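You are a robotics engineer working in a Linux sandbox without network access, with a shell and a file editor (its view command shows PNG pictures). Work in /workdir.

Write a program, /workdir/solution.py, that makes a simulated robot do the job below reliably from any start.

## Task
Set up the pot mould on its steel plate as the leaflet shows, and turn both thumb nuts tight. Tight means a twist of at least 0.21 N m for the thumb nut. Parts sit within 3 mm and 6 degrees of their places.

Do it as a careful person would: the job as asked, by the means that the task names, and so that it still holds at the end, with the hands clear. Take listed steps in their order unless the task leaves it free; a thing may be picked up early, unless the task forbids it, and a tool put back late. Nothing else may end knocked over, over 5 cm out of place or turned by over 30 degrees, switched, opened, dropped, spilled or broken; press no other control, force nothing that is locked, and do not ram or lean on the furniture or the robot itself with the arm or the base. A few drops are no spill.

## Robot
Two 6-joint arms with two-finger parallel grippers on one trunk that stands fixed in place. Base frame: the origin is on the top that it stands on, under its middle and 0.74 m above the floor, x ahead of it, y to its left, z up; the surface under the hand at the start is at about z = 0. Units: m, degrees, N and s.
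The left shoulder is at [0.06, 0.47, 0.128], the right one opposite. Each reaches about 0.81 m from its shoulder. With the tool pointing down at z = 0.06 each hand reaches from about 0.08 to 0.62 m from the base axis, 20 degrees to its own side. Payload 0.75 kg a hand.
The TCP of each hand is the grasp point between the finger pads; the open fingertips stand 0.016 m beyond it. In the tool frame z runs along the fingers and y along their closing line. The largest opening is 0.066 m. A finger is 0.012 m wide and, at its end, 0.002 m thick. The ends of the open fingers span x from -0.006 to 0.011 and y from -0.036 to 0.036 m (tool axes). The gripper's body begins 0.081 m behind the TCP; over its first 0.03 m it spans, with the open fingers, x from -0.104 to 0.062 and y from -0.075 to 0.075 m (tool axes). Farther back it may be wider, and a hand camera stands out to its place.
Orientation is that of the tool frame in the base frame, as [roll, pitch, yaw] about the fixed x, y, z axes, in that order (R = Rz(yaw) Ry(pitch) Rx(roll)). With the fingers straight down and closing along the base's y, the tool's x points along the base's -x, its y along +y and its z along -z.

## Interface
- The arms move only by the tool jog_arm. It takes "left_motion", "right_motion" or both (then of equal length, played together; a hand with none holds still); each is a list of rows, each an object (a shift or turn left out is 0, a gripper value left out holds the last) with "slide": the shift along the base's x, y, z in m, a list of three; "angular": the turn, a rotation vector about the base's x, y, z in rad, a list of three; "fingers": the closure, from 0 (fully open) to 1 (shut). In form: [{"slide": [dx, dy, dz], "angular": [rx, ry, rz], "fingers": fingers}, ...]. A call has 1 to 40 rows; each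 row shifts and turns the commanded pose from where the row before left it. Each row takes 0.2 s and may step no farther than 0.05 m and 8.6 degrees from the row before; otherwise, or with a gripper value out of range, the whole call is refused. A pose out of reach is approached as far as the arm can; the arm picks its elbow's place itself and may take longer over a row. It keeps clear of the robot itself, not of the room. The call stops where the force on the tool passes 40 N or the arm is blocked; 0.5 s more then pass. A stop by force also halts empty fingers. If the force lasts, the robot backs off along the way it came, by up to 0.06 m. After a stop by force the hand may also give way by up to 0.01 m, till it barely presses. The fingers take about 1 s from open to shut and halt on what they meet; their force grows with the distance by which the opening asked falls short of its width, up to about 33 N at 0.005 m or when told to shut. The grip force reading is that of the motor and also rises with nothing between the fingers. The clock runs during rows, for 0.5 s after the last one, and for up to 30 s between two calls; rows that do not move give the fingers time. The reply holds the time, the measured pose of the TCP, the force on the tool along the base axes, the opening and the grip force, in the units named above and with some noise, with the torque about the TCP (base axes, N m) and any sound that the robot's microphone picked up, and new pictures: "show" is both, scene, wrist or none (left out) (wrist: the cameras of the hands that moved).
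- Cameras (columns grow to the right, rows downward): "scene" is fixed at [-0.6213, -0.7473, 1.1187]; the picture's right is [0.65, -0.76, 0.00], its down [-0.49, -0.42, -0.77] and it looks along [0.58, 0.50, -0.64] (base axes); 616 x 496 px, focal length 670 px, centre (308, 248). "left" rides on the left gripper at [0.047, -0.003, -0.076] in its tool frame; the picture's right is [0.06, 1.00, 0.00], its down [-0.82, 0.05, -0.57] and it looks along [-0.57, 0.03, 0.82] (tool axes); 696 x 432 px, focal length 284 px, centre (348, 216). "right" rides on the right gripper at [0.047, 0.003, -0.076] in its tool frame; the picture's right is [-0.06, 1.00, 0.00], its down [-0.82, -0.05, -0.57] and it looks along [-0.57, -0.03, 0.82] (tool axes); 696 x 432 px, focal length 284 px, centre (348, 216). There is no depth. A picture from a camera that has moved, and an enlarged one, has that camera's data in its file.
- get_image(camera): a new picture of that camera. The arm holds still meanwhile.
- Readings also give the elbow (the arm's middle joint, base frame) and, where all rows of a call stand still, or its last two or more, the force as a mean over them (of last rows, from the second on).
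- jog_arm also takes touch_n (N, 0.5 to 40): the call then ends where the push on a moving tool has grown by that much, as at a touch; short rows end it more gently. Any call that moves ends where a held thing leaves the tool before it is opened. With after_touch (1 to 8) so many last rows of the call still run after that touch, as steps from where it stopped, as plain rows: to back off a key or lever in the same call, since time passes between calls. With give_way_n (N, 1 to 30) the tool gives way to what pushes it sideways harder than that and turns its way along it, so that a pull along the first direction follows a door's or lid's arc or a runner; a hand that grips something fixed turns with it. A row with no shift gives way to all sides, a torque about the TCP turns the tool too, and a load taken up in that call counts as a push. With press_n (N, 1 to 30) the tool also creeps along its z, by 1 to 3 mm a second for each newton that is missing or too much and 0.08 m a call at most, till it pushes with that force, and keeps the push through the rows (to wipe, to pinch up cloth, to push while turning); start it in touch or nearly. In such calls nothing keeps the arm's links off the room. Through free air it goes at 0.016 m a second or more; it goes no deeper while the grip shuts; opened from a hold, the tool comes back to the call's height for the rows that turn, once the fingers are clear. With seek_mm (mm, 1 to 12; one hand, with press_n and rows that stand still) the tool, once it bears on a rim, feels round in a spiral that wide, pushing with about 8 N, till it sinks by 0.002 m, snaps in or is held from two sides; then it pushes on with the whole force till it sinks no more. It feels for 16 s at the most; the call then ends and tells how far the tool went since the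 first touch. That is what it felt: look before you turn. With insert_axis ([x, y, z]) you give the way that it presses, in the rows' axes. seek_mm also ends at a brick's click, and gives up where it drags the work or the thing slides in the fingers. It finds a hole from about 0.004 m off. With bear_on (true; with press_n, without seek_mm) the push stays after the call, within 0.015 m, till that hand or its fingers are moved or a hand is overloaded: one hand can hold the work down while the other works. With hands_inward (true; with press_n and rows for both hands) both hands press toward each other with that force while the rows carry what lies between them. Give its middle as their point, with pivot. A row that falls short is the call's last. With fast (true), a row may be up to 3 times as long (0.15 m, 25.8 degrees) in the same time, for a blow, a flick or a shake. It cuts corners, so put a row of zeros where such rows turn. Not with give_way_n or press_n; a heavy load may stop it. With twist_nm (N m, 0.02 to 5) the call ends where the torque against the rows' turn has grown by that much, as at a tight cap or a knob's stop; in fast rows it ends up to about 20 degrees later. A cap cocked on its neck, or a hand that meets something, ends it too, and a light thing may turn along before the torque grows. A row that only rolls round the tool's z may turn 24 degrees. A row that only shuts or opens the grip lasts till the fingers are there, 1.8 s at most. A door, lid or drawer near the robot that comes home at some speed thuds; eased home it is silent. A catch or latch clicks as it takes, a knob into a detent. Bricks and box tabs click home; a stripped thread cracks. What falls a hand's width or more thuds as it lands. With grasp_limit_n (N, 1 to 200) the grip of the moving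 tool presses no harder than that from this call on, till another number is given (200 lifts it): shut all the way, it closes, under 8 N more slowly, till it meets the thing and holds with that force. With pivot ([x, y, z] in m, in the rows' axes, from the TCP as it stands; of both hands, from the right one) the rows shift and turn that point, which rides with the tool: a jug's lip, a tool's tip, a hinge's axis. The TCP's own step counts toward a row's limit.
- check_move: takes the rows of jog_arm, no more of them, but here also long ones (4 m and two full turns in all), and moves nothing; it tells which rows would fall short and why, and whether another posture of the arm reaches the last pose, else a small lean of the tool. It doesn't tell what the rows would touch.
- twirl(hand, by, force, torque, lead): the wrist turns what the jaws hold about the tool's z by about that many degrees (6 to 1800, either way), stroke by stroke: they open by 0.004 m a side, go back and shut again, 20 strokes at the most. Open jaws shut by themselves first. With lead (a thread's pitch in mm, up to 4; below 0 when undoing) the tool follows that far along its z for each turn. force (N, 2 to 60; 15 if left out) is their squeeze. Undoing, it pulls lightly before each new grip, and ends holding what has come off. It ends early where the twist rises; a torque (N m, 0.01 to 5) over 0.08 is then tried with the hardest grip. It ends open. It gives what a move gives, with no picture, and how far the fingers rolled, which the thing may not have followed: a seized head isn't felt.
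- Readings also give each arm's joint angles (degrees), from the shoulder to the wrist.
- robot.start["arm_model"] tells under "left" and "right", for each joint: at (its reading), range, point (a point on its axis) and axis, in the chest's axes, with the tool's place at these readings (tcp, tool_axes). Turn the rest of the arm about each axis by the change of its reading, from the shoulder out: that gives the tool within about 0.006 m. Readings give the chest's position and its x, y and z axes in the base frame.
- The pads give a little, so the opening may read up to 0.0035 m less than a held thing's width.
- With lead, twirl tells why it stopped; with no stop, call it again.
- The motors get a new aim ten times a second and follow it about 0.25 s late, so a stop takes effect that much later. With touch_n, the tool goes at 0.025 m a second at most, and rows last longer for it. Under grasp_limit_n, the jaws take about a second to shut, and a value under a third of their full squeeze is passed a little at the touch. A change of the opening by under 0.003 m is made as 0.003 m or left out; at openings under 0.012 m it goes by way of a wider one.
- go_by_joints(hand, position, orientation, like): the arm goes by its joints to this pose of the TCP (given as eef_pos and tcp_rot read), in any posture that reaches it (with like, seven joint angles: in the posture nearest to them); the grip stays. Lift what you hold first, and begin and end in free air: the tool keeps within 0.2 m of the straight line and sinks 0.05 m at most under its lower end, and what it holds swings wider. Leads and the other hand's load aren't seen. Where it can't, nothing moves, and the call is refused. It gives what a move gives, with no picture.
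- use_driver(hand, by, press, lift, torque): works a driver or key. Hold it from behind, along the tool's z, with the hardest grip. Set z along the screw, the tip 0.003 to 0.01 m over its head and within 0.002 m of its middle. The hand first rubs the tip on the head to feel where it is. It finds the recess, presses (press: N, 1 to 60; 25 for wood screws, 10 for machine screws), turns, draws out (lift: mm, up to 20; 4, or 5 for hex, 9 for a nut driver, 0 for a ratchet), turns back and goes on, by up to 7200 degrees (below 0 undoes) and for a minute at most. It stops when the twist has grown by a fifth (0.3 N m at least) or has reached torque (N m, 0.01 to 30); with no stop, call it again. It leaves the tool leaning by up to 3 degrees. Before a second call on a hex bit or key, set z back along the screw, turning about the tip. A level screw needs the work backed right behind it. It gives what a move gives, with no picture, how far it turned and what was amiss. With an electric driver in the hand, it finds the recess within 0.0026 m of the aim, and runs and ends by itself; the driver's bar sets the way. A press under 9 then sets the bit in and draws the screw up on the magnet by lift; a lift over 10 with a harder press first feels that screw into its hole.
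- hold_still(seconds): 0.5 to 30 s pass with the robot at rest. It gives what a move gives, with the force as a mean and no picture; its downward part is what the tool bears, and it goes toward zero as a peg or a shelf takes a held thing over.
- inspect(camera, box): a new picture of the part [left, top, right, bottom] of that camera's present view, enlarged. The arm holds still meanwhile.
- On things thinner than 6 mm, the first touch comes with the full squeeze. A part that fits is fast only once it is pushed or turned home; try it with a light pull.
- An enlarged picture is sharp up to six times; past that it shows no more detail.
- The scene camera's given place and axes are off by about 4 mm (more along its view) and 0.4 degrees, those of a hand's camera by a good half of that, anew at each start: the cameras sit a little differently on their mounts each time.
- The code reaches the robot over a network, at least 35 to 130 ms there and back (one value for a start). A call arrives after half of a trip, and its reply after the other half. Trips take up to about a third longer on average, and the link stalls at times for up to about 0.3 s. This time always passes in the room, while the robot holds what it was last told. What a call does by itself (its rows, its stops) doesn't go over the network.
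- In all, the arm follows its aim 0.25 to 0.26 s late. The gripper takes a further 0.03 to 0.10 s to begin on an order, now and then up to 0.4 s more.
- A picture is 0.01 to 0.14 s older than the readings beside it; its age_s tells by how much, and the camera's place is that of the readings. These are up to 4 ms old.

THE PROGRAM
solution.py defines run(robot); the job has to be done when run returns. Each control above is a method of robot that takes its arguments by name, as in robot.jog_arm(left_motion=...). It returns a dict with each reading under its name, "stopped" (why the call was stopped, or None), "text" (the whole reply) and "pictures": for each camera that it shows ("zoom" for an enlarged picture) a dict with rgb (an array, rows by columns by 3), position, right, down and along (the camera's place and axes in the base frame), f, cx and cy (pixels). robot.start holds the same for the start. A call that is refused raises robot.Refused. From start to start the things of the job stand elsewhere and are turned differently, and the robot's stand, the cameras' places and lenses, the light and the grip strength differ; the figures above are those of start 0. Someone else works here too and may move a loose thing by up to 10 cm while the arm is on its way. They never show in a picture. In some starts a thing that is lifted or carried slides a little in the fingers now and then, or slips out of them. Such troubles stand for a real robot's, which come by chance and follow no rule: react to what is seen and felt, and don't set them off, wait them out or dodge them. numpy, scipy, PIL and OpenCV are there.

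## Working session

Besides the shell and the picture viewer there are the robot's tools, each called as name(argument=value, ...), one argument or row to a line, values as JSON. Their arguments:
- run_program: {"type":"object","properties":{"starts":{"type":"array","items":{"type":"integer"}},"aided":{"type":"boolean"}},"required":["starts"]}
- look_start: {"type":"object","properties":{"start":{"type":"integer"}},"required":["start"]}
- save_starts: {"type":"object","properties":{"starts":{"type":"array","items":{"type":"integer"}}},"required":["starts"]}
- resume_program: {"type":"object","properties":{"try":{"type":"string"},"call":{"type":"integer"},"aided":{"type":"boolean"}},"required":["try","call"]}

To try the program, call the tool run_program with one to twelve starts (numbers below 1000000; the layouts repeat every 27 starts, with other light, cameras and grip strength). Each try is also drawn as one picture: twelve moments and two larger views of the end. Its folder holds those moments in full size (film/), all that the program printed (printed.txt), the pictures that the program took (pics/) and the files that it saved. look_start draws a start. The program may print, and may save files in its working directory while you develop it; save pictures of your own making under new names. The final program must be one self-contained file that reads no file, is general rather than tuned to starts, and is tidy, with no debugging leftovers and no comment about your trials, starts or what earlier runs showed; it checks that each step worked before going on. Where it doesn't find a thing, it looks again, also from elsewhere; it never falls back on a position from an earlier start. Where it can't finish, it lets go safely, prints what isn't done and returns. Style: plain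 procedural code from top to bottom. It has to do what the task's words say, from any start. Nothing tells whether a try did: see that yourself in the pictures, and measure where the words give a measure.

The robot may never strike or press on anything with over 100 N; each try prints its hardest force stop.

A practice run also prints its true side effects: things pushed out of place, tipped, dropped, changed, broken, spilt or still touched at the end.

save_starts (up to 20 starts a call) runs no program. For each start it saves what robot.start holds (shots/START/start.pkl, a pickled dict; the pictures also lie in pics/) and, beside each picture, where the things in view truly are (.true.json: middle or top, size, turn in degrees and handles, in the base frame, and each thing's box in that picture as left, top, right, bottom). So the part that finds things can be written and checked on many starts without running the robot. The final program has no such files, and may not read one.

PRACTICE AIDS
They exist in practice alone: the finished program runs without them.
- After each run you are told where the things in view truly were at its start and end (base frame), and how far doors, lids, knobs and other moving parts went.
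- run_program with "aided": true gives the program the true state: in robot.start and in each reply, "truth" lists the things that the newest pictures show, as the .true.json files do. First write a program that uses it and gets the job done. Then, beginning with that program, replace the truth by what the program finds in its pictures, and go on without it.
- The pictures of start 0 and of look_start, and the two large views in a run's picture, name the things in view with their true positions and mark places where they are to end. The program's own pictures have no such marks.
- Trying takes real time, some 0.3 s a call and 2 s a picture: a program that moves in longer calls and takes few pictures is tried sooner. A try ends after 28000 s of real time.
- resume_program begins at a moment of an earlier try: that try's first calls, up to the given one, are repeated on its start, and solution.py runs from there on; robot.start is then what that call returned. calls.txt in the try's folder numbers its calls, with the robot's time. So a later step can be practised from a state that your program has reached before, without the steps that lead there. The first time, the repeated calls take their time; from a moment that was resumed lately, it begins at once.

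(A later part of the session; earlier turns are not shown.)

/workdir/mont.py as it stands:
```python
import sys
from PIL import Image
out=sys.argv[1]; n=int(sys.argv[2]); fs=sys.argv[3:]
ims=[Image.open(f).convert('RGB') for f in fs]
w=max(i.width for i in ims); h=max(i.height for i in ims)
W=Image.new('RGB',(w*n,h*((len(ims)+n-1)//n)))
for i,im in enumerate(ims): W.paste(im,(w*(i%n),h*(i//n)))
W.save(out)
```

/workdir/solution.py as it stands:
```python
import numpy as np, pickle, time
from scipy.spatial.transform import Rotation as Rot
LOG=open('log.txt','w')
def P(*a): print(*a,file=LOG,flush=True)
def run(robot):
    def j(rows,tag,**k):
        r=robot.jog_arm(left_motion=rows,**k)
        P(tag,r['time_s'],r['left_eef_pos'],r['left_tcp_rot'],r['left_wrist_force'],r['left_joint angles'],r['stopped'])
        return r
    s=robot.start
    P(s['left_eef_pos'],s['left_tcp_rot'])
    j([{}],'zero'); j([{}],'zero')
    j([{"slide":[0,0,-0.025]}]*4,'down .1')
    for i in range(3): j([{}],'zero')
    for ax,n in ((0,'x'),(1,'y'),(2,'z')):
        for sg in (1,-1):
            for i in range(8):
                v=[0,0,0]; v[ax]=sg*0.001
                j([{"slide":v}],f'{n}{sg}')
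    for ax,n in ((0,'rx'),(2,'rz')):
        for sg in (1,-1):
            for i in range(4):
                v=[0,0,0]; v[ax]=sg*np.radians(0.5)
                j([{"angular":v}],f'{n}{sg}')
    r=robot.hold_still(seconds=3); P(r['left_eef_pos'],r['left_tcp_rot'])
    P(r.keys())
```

```bash
cd /workdir; mkdir -p src; cat > src/dev0.py <<'EOF'
import numpy as np, pickle, time, cv2
from scipy.spatial.transform import Rotation as Rot
LOG=open('log.txt','w'); REC=[]
def P(*a): print(*a,file=LOG,flush=True)
def pose(p,R):
    T=np.eye(4); T[:3,:3]=R; T[:3,3]=p; return T
def read(r,h): return pose(r[h+'_eef_pos'],Rot.from_euler('xyz',r[h+'_tcp_rot'],degrees=True).as_matrix())
def down(p,yaw,tilt=0):
    "tool x points along yaw"
    c,s=np.cos(np.radians(yaw)),np.sin(np.radians(yaw))
    R=np.array([[c,s,0],[s,-c,0],[0,0,-1.]])
    return pose(p,R@Rot.from_euler('y',tilt,degrees=True).as_matrix())
S={}
def rec(tag,r):
    REC.append((tag,{k:(v if k!='pictures' else {c:{a:b for a,b in p.items() if a!='rgb'} for c,p in v.items()}) for k,v in r.items()},{h:S[h].copy() for h in ('left','right')}))
    if len(r.get('pictures',{})): S['n']+=1
    P(len(REC)-1,tag,'pic',S['n'] if len(r.get('pictures',{})) else '-',r.get('stopped'),'SHORT' if 'out of reach' in r['text'] else '')
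def init(robot):
    S['robot']=robot; S['n']=-1
    for h in ('left','right'): S[h]=down(robot.start[h+'_eef_pos'],180)
    rec('start',robot.start)
def save(): pickle.dump(REC,open('rec.pkl','wb'))
def go(h,T,step=0.03,fingers=None,tag='go',**k):
    A=S[h]; d=T[:3,3]-A[:3,3]; w=Rot.from_matrix(T[:3,:3]@A[:3,:3].T).as_rotvec()
    n=int(max(1,np.ceil(np.linalg.norm(d)/step),np.ceil(np.linalg.norm(w)/np.radians(8))))
    row={'slide':list(d/n),'angular':list(w/n)}
    if fingers is not None: row['fingers']=fingers
    r=S['robot'].jog_arm(**{h+'_motion':[row]*n+[{}]*2},**k)
    S[h]=T.copy(); rec(tag,r); return r
def pic(c,tag='pic'):
    r=S['robot'].get_image(camera=c); rec(tag,r); return r['pictures'][c]
def zoom(c,box,tag='zoom'):
    r=S['robot'].inspect(camera=c,box=[int(b) for b in box]); rec(tag,r); return r['pictures']['zoom']
def thing(name,i=0): return [t for t in S['robot'].start['truth'] if t['name']==name][i]
EOF
cat > src/e1.py <<'EOF'
def run(robot):
    init(robot)
    t=thing('long wall',1); c=np.array(t['centre'])
    go('right',down([0.3,-0.3,0.25],180))
    def tiles(h,tag):
        pic(h,tag)
        zoom(h,[174,20,522,236],tag)
    for yaw,off,z,tilt in ((180,[0,0],0.10,0),(180,[0,0.065],0.095,0),(180,[-0.02,0.065],0.095,10),(93,[0,0],0.10,0),(93,[0,0.06],0.10,0),(180,[-0.05,0],0.12,0)):
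        go('left',down([c[0]+off[0],c[1]+off[1],z],yaw,tilt)); tiles('left','wall')
    go('left',down([0.3,0.3,0.25],180))
    t=thing('mould plate'); c=np.array(t['centre'])
    for yaw,off,z,tilt in ((180,[0,0],0.2,0),(180,[0,0],0.14,0),(180,[0,-0.1],0.135,0),(180,[-0.03,-0.1],0.135,0),(180,[0,0],0.135,0),(180,[0,0],0.07,0),(180,[0,0],0.2,0)):
        go('right',down([c[0]+off[0],c[1]+off[1],z],yaw,tilt)); tiles('right','plate')
    t=thing('collar'); c=np.array(t['centre'])
    for yaw,off,z,tilt in ((180,[0,0],0.16,0),(180,[0,-0.05],0.06,0),(180,[0,0],0.2,0)):
        go('right',down([c[0]+off[0],c[1]+off[1],z],yaw,tilt)); tiles('right','collar')
    for f in (0.25,0.5,0.75,1.0):
        go('right',S['right'],fingers=f); robot.hold_still(seconds=0.7); pic('right','fingers')
    save()
EOF
cat src/dev0.py src/e1.py > solution.py
```

```text
(no output)
```

run_program(
  starts=[11],
  aided=true,
)

```text
start 11: the program ran to its end; ended at 50 s after 62 calls; force stops 0; side effects: none; picture: runs/006_start11/film.png
truly, at the start (base frame, m): mould plate middle [0.277, 0.006, 0.051], turned -92.0 degrees; mould core middle [0.021, -0.242, 0.023], turned 112.0 degrees; long wall middle [0.049, 0.252, 0.031], turned 159.0 degrees; end wall middle [0.267, 0.332, 0.031], turned -105.0 degrees; long wall middle [0.193, 0.291, 0.031], turned -87.0 degrees; end wall middle [0.395, 0.103, 0.031], turned -87.0 degrees; collar middle [0.437, -0.304, 0.006], turned -173.0 degrees; clamp bar middle [0.146, -0.018, 0.007], turned -97.0 degrees; drain pin middle [0.264, 0.2, 0.03], turned 138.0 degrees; drain pin middle [0.443, -0.039, 0.03], turned 81.0 degrees; thumb nut middle [0.373, 0.206, 0.009], turned -10.0 degrees; thumb nut middle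 [0.494, -0.067, 0.009], turned -25.0 degrees; leaflet middle [0.541, 0.234, 0.133], turned -90.0 degrees; pin holder middle [0.368, 0.355, 0.011], turned -90.0 degrees
truly, at the end (base frame, m): mould plate middle [0.277, 0.006, 0.051], turned -92.0 degrees; mould core middle [0.021, -0.242, 0.023], turned 112.0 degrees; long wall middle [0.049, 0.252, 0.031], turned 159.0 degrees; end wall middle [0.267, 0.332, 0.031], turned -105.0 degrees; long wall middle [0.193, 0.291, 0.031], turned -87.0 degrees; end wall middle [0.395, 0.103, 0.031], turned -87.0 degrees; collar middle [0.437, -0.304, 0.006], turned -173.0 degrees; clamp bar middle [0.146, -0.018, 0.007], turned -97.0 degrees; drain pin middle [0.264, 0.2, 0.03], turned 138.0 degrees; drain pin middle [0.443, -0.039, 0.03], turned 81.0 degrees; thumb nut middle [0.373, 0.206, 0.009], turned -10.0 degrees; thumb nut middle [0.494, -0.067, 0.009], turned -25.0 degrees; pin holder middle [0.368, 0.355, 0.011], turned -90.0 degrees; leaflet middle [0.541, 0.234, 0.133], turned -90.0 degrees
```

```bash
cd /workdir; P=runs/006_start11/pics; grep -v "pic -" runs/006*/log.txt | tr '\n' ';'; grep SHORT runs/006*/log.txt;  python3 mont.py v/a.png 3 $P/001_left.png $P/003_left.png $P/004_zoom.png $P/006_zoom.png $P/007_left.png $P/010_zoom.png $P/012_zoom.png $P/013_right.png $P/015_right.png
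```

```text
0 start pic 0 None ;3 wall pic 1 None ;4 wall pic 2 None ;6 wall pic 3 None ;7 wall pic 4 None ;9 wall pic 5 None ;10 wall pic 6 None ;12 wall pic 7 None ;13 wall pic 8 None ;15 wall pic 9 None ;16 wall pic 10 None ;18 wall pic 11 None ;19 wall pic 12 None ;22 plate pic 13 None ;23 plate pic 14 None ;25 plate pic 15 None ;26 plate pic 16 None ;28 plate pic 17 None ;29 plate pic 18 None ;31 plate pic 19 None ;32 plate pic 20 None ;34 plate pic 21 None ;35 plate pic 22 None ;37 plate pic 23 None ;38 plate pic 24 None ;40 plate pic 25 None ;41 plate pic 26 None ;43 collar pic 27 None ;44 collar pic 28 None ;46 collar pic 29 None ;47 collar pic 30 None ;49 collar pic 31 None ;50 collar pic 32 None ;52 fingers pic 33 None ;54 fingers pic 34 None ;56 fingers pic 35 None ;58 fingers pic 36 None ;Traceback (most recent call last):
  File "/workdir/mont.py", line 4, in <module>
    ims=[Image.open(f).convert('RGB') for f in fs]
         ~~~~~~~~~~^^^
    fp = builtins.open(filename, "rb")
FileNotFoundError: [Errno 2] No such file or directory: 'runs/006_start11/pics/001_left.png'
```

View /workdir/v/a.png

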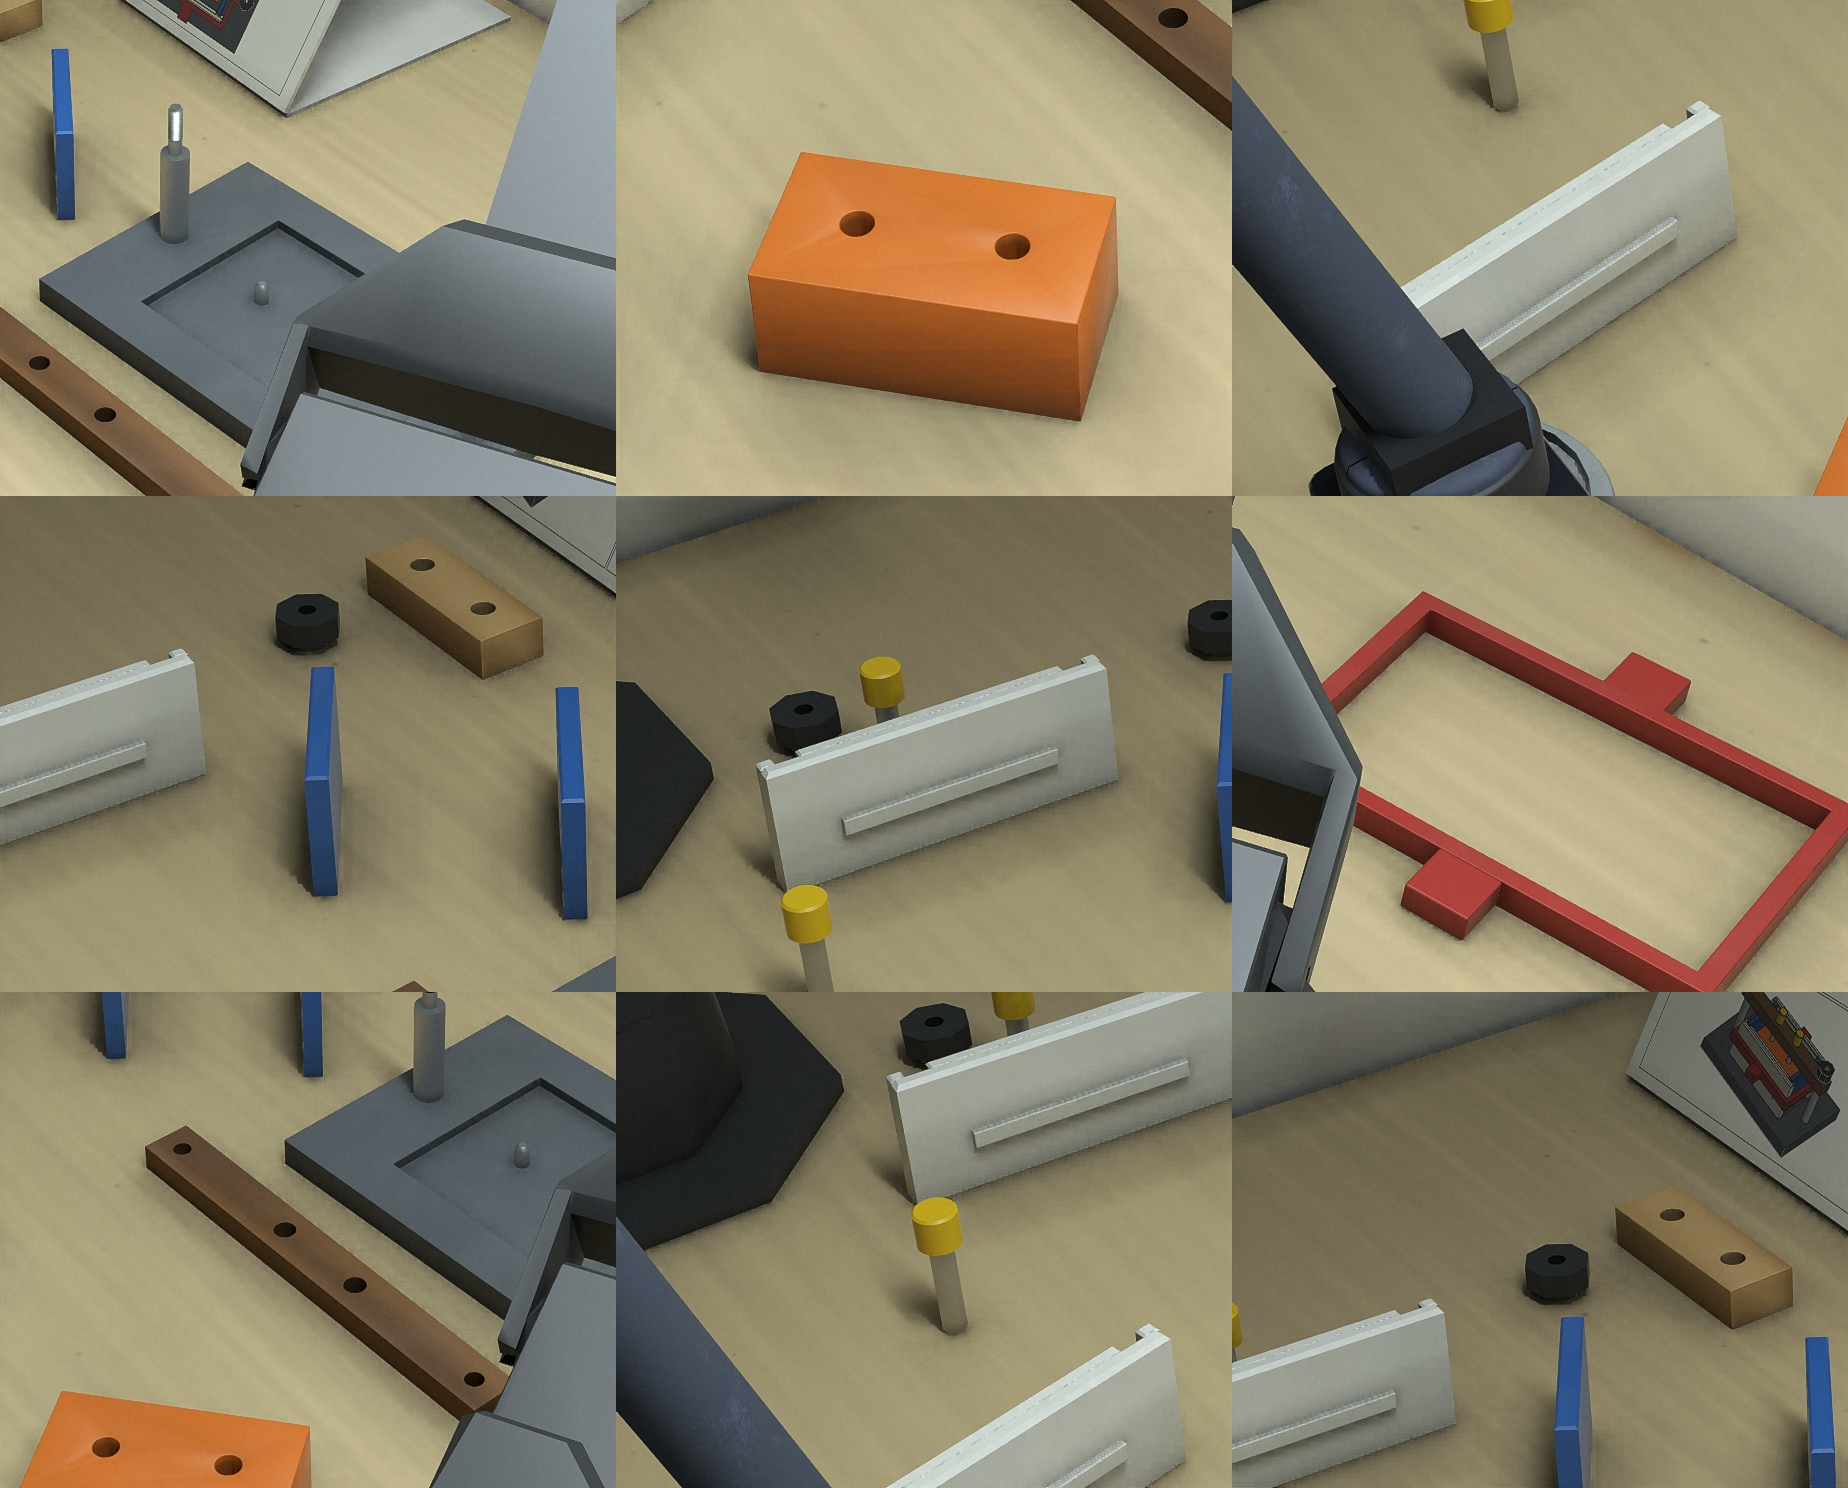

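```bash
cd /workdir; P=runs/006_start11/pics; ls $P | grep png | tr '\n' ' '; python3 mont.py v/a.png 2 $P/003_left.png $P/007_zoom.png $P/010_zoom.png $P/012_left.png $P/016_zoom.png $P/019_zoom.png
```

```text
000_left.png 000_right.png 000_scene.png 003_left.png 005_zoom.png 007_left.png 008_zoom.png 010_left.png 011_zoom.png 014_left.png 015_zoom.png 017_left.png 018_zoom.png 020_left.png 021_zoom.png 025_right.png 026_zoom.png 028_right.png 029_zoom.png 032_right.png 033_zoom.png 035_right.png 036_zoom.png 038_right.png 039_zoom.png 041_right.png 042_zoom.png 045_right.png 046_zoom.png 048_right.png 049_zoom.png 052_right.png 053_zoom.png 055_right.png 056_zoom.png 059_right.png 063_right.png 066_right.png 070_right.png Traceback (most recent call last):
  File "/workdir/mont.py", line 4, in <module>
    ims=[Image.open(f).convert('RGB') for f in fs]
         ~~~~~~~~~~^^^
    fp = builtins.open(filename, "rb")
FileNotFoundError: [Errno 2] No such file or directory: 'runs/006_start11/pics/007_zoom.png'
```

```bash
cd /workdir; P=runs/006_start11/pics; python3 mont.py v/a.png 2 $P/003_left.png $P/008_zoom.png $P/011_zoom.png $P/014_left.png $P/018_zoom.png $P/021_zoom.png
```

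```text
(no output)
```

View /workdir/v/a.png

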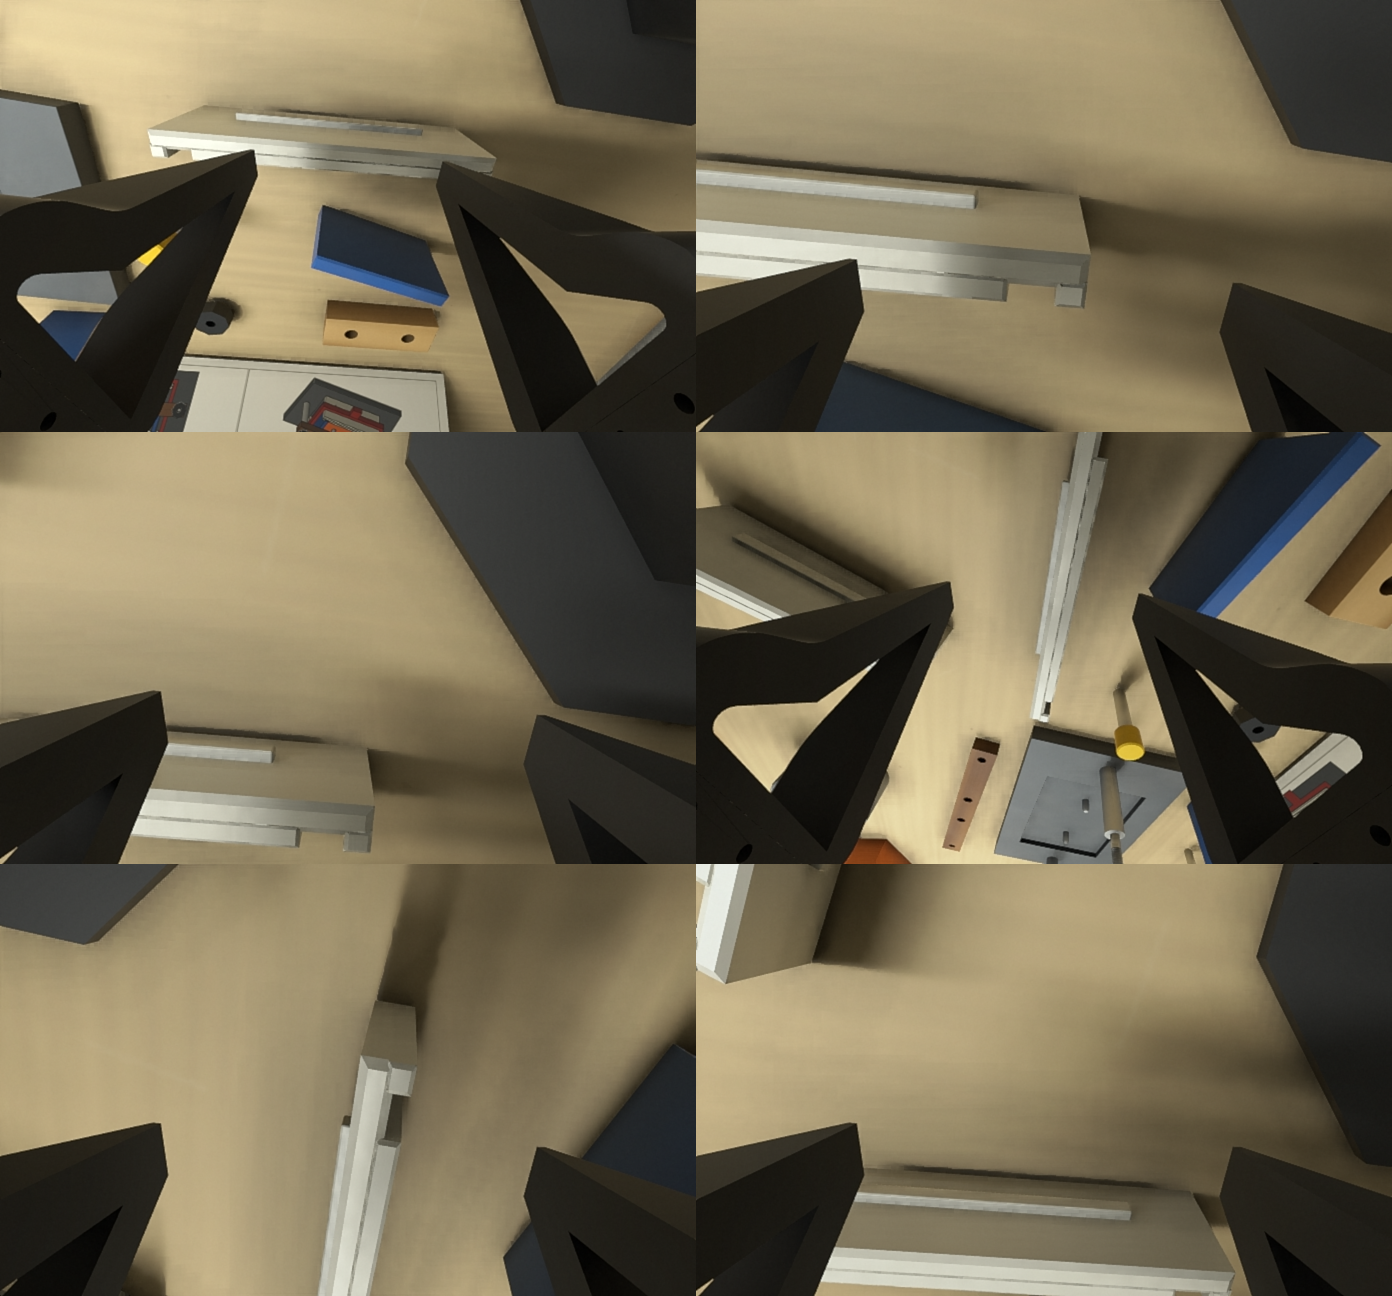

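```bash
cd /workdir; P=runs/006_start11/pics; python3 mont.py v/a.png 2 $P/025_right.png $P/028_right.png $P/033_zoom.png $P/042_zoom.png $P/048_right.png $P/053_zoom.png $P/063_right.png $P/070_right.png
```

```text
(no output)
```

View /workdir/v/a.png

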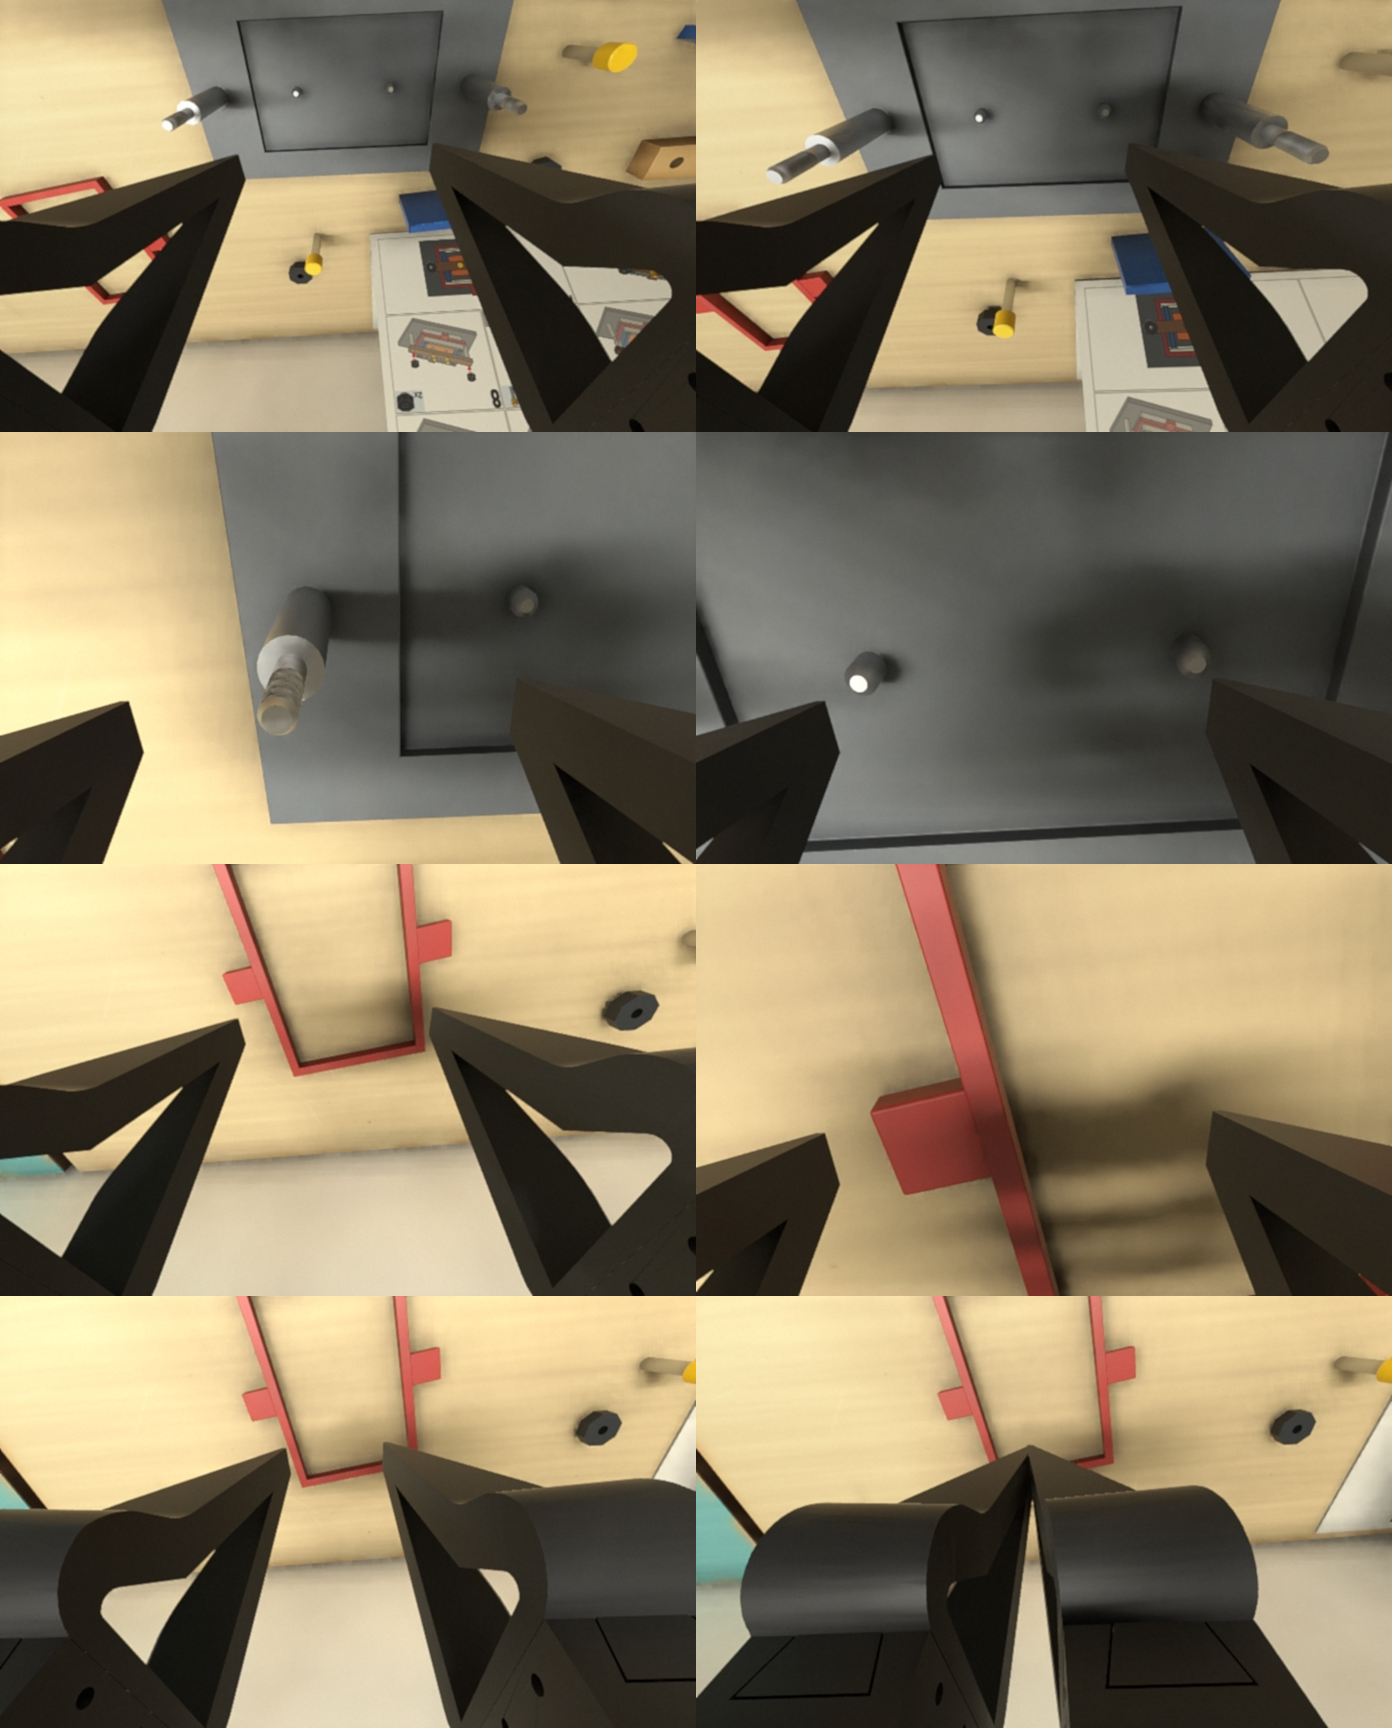

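```bash
cd /workdir
python3 -c "
import pickle,numpy as np,json
from scipy.spatial.transform import Rotation as Rot
for s in (0,7,16,20):
  d=pickle.load(open(f'shots/{s}/start.pkl','rb'))
  for h in ('left','right'):
    m=d['arm_model'][h]; p=np.array(m['point']); print(s,h,np.linalg.norm(p[3]-p[1]).round(4),np.linalg.norm(p[5]-p[3]).round(4),np.linalg.norm(p[5]-m['tcp']).round(4), d[h+'_eef_pos'])
R=pickle.load(open('runs/006_start11/rec.pkl','rb'))
m=R[0][1]['arm_model']
def fk(h,q):
    a=m[h]; T=np.eye(4); T[:3,:3]=np.array(a['tool_axes']).T; T[:3,3]=a['tcp']
    for j in (6,5,4,3,1,0):
        w=np.array(a['axis'][j]); w/=np.linalg.norm(w); Q=Rot.from_rotvec(w*np.radians(q[j]-a['at'][j])).as_matrix(); E=np.eye(4); E[:3,:3]=Q; E[:3,3]=a['point'][j]-Q@a['point'][j]; T=E@T
    T[2,3]+=0.128
    return T
for tag,r,c in R[1:]:
    if tag!='go': continue
    for h in ('left','right'):
        T=fk(h,r[h+'_joint angles']); Rr=Rot.from_euler('xyz',r[h+'_tcp_rot'],degrees=True).as_matrix()
        if h=='left' and r['time_s']<20 or h=='right' and 20<r['time_s']<40: print(h,r[h+'_joint angles'],((T[:3,3]-r[h+'_eef_pos'])*1e3).round(1),np.degrees(Rot.from_matrix(T[:3,:3]@Rr.T).as_rotvec()).round(1),'cmd-read',((c[h][:3,3]-r[h+'_eef_pos'])*1e3).round(1))
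"
```

```text
0 left 0.3059 0.2999 0.1997 [0.3305, 0.1294, 0.2515]
0 right 0.3059 0.3001 0.1997 [0.3357, -0.1135, 0.2513]
7 left 0.3059 0.3 0.1997 [0.3262, 0.1388, 0.2521]
7 right 0.3059 0.3 0.1998 [0.3158, -0.1606, 0.2525]
16 left 0.3059 0.3 0.1997 [0.3481, 0.2324, 0.2529]
16 right 0.3059 0.2999 0.1997 [0.3448, -0.0835, 0.2514]
20 left 0.3059 0.3 0.1998 [0.3128, 0.1666, 0.2536]
20 right 0.3058 0.3001 0.1998 [0.3378, -0.1068, 0.2525]
left [50.6, 10.6, 0.0, 71.7, 0.1, 98.4, 50.6] [-0.1 -0.1  0.2] [-0.  -0.1  0. ] cmd-read [-0.1  0.  -0.1]
left [52.9, -20.1, 0.0, 135.0, 0.1, 66.0, 52.9] [ 0.2 -0.2 -0.3] [ 0.1 -0.  -0. ] cmd-read [-0.4 -2.1 -4.5]
left [40.3, -30.2, 0.0, 143.5, 0.1, 67.0, 40.1] [-0.1 -0.1  0.1] [ 0.  -0.1 -0. ] cmd-read [-0.4 -0.7 -3.8]
left [37.5, -28.3, 0.0, 142.9, 6.3, 73.4, 35.1] [-0.4  0.   0.2] [-0.   0.1 -0. ] cmd-read [ 1.9 -2.6 -3.6]
left [52.9, -21.2, 0.0, 135.9, 0.5, 66.3, -34.2] [-0.1 -0.1 -0.3] [ 0.  0. -0.] cmd-read [ 3.9 -5.8 -4.5]
left [41.7, -30.0, 0.0, 142.2, 0.5, 68.6, -45.6] [0.1 0.  0.1] [-0.  0.  0.] cmd-read [ 2.5 -0.3 -4.4]
left [64.8, -28.5, 0.0, 137.2, 0.1, 71.1, 64.8] [-0.  -0.1 -0. ] [-0.  -0.   0.1] cmd-read [ 0.6 -3.4 -4.2]
left [35.0, -13.1, 0.0, 99.4, 0.3, 93.8, 35.0] [ 0.4 -0.1  0.3] [-0.1 -0.1  0. ] cmd-read [ 4.2 -3.5 -3. ]
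right [65.6, 37.1, 0.0, 39.5, 0.0, 103.7, 65.3] [-0.4  0.   0.2] [ 0.  -0.   0.1] cmd-read [ 2.   3.1 -1. ]
right [65.6, 37.0, 0.0, 53.8, 0.0, 91.3, 65.3] [-0.3  0.1 -0.2] [-0.  0.  0.] cmd-read [ 1.5  1.8 11.8]
right [60.3, 18.0, 0.0, 85.3, 0.0, 78.7, 60.1] [ 0.1  0.1 -0.3] [-0.  0.  0.] cmd-read [ 1.8 -1.2  8.4]
right [63.5, 15.0, 0.0, 89.4, 0.0, 77.4, 63.2] [0.1 0.  0.6] [0.1 0.1 0. ] cmd-read [-0.1  0.6  7.4]
right [65.5, 35.1, 0.0, 55.4, -0.1, 89.9, 65.2] [ 0.1 -0.4 -0. ] [-0.1  0.  -0. ] cmd-read [ 1.2  2.7 -1.9]
right [65.5, 36.8, 0.0, 64.4, -0.1, 79.0, 65.2] [ 0.1 -0.2 -0.7] [-0.1  0.  -0. ] cmd-read [ 0.7  1.8 -5.3]
right [65.5, 37.7, 0.0, 38.4, -0.1, 104.2, 65.2] [ 0.5 -0.  -0.3] [-0.  -0.  -0.1] cmd-read [ 1.2  2.2 -1.6]
right [23.9, 12.2, 0.0, 88.1, 0.1, 81.3, 23.6] [-0.1 -0.2 -0.1] [-0.1  0.1  0. ] cmd-read [ 1.1 -1.1  4.5]
right [17.1, 13.2, 0.0, 104.4, 0.2, 62.4, 16.7] [-0.2 -0.3 -0.3] [-0. -0. -0.] cmd-read [ 1.9 -0.3 -8.1]
right [23.3, 11.4, 0.0, 82.3, 0.2, 88.3, 23.1] [-0.1 -0.4 -0.5] [-0.1  0.1 -0.1] cmd-read [0.5 2.7 8.1]
```

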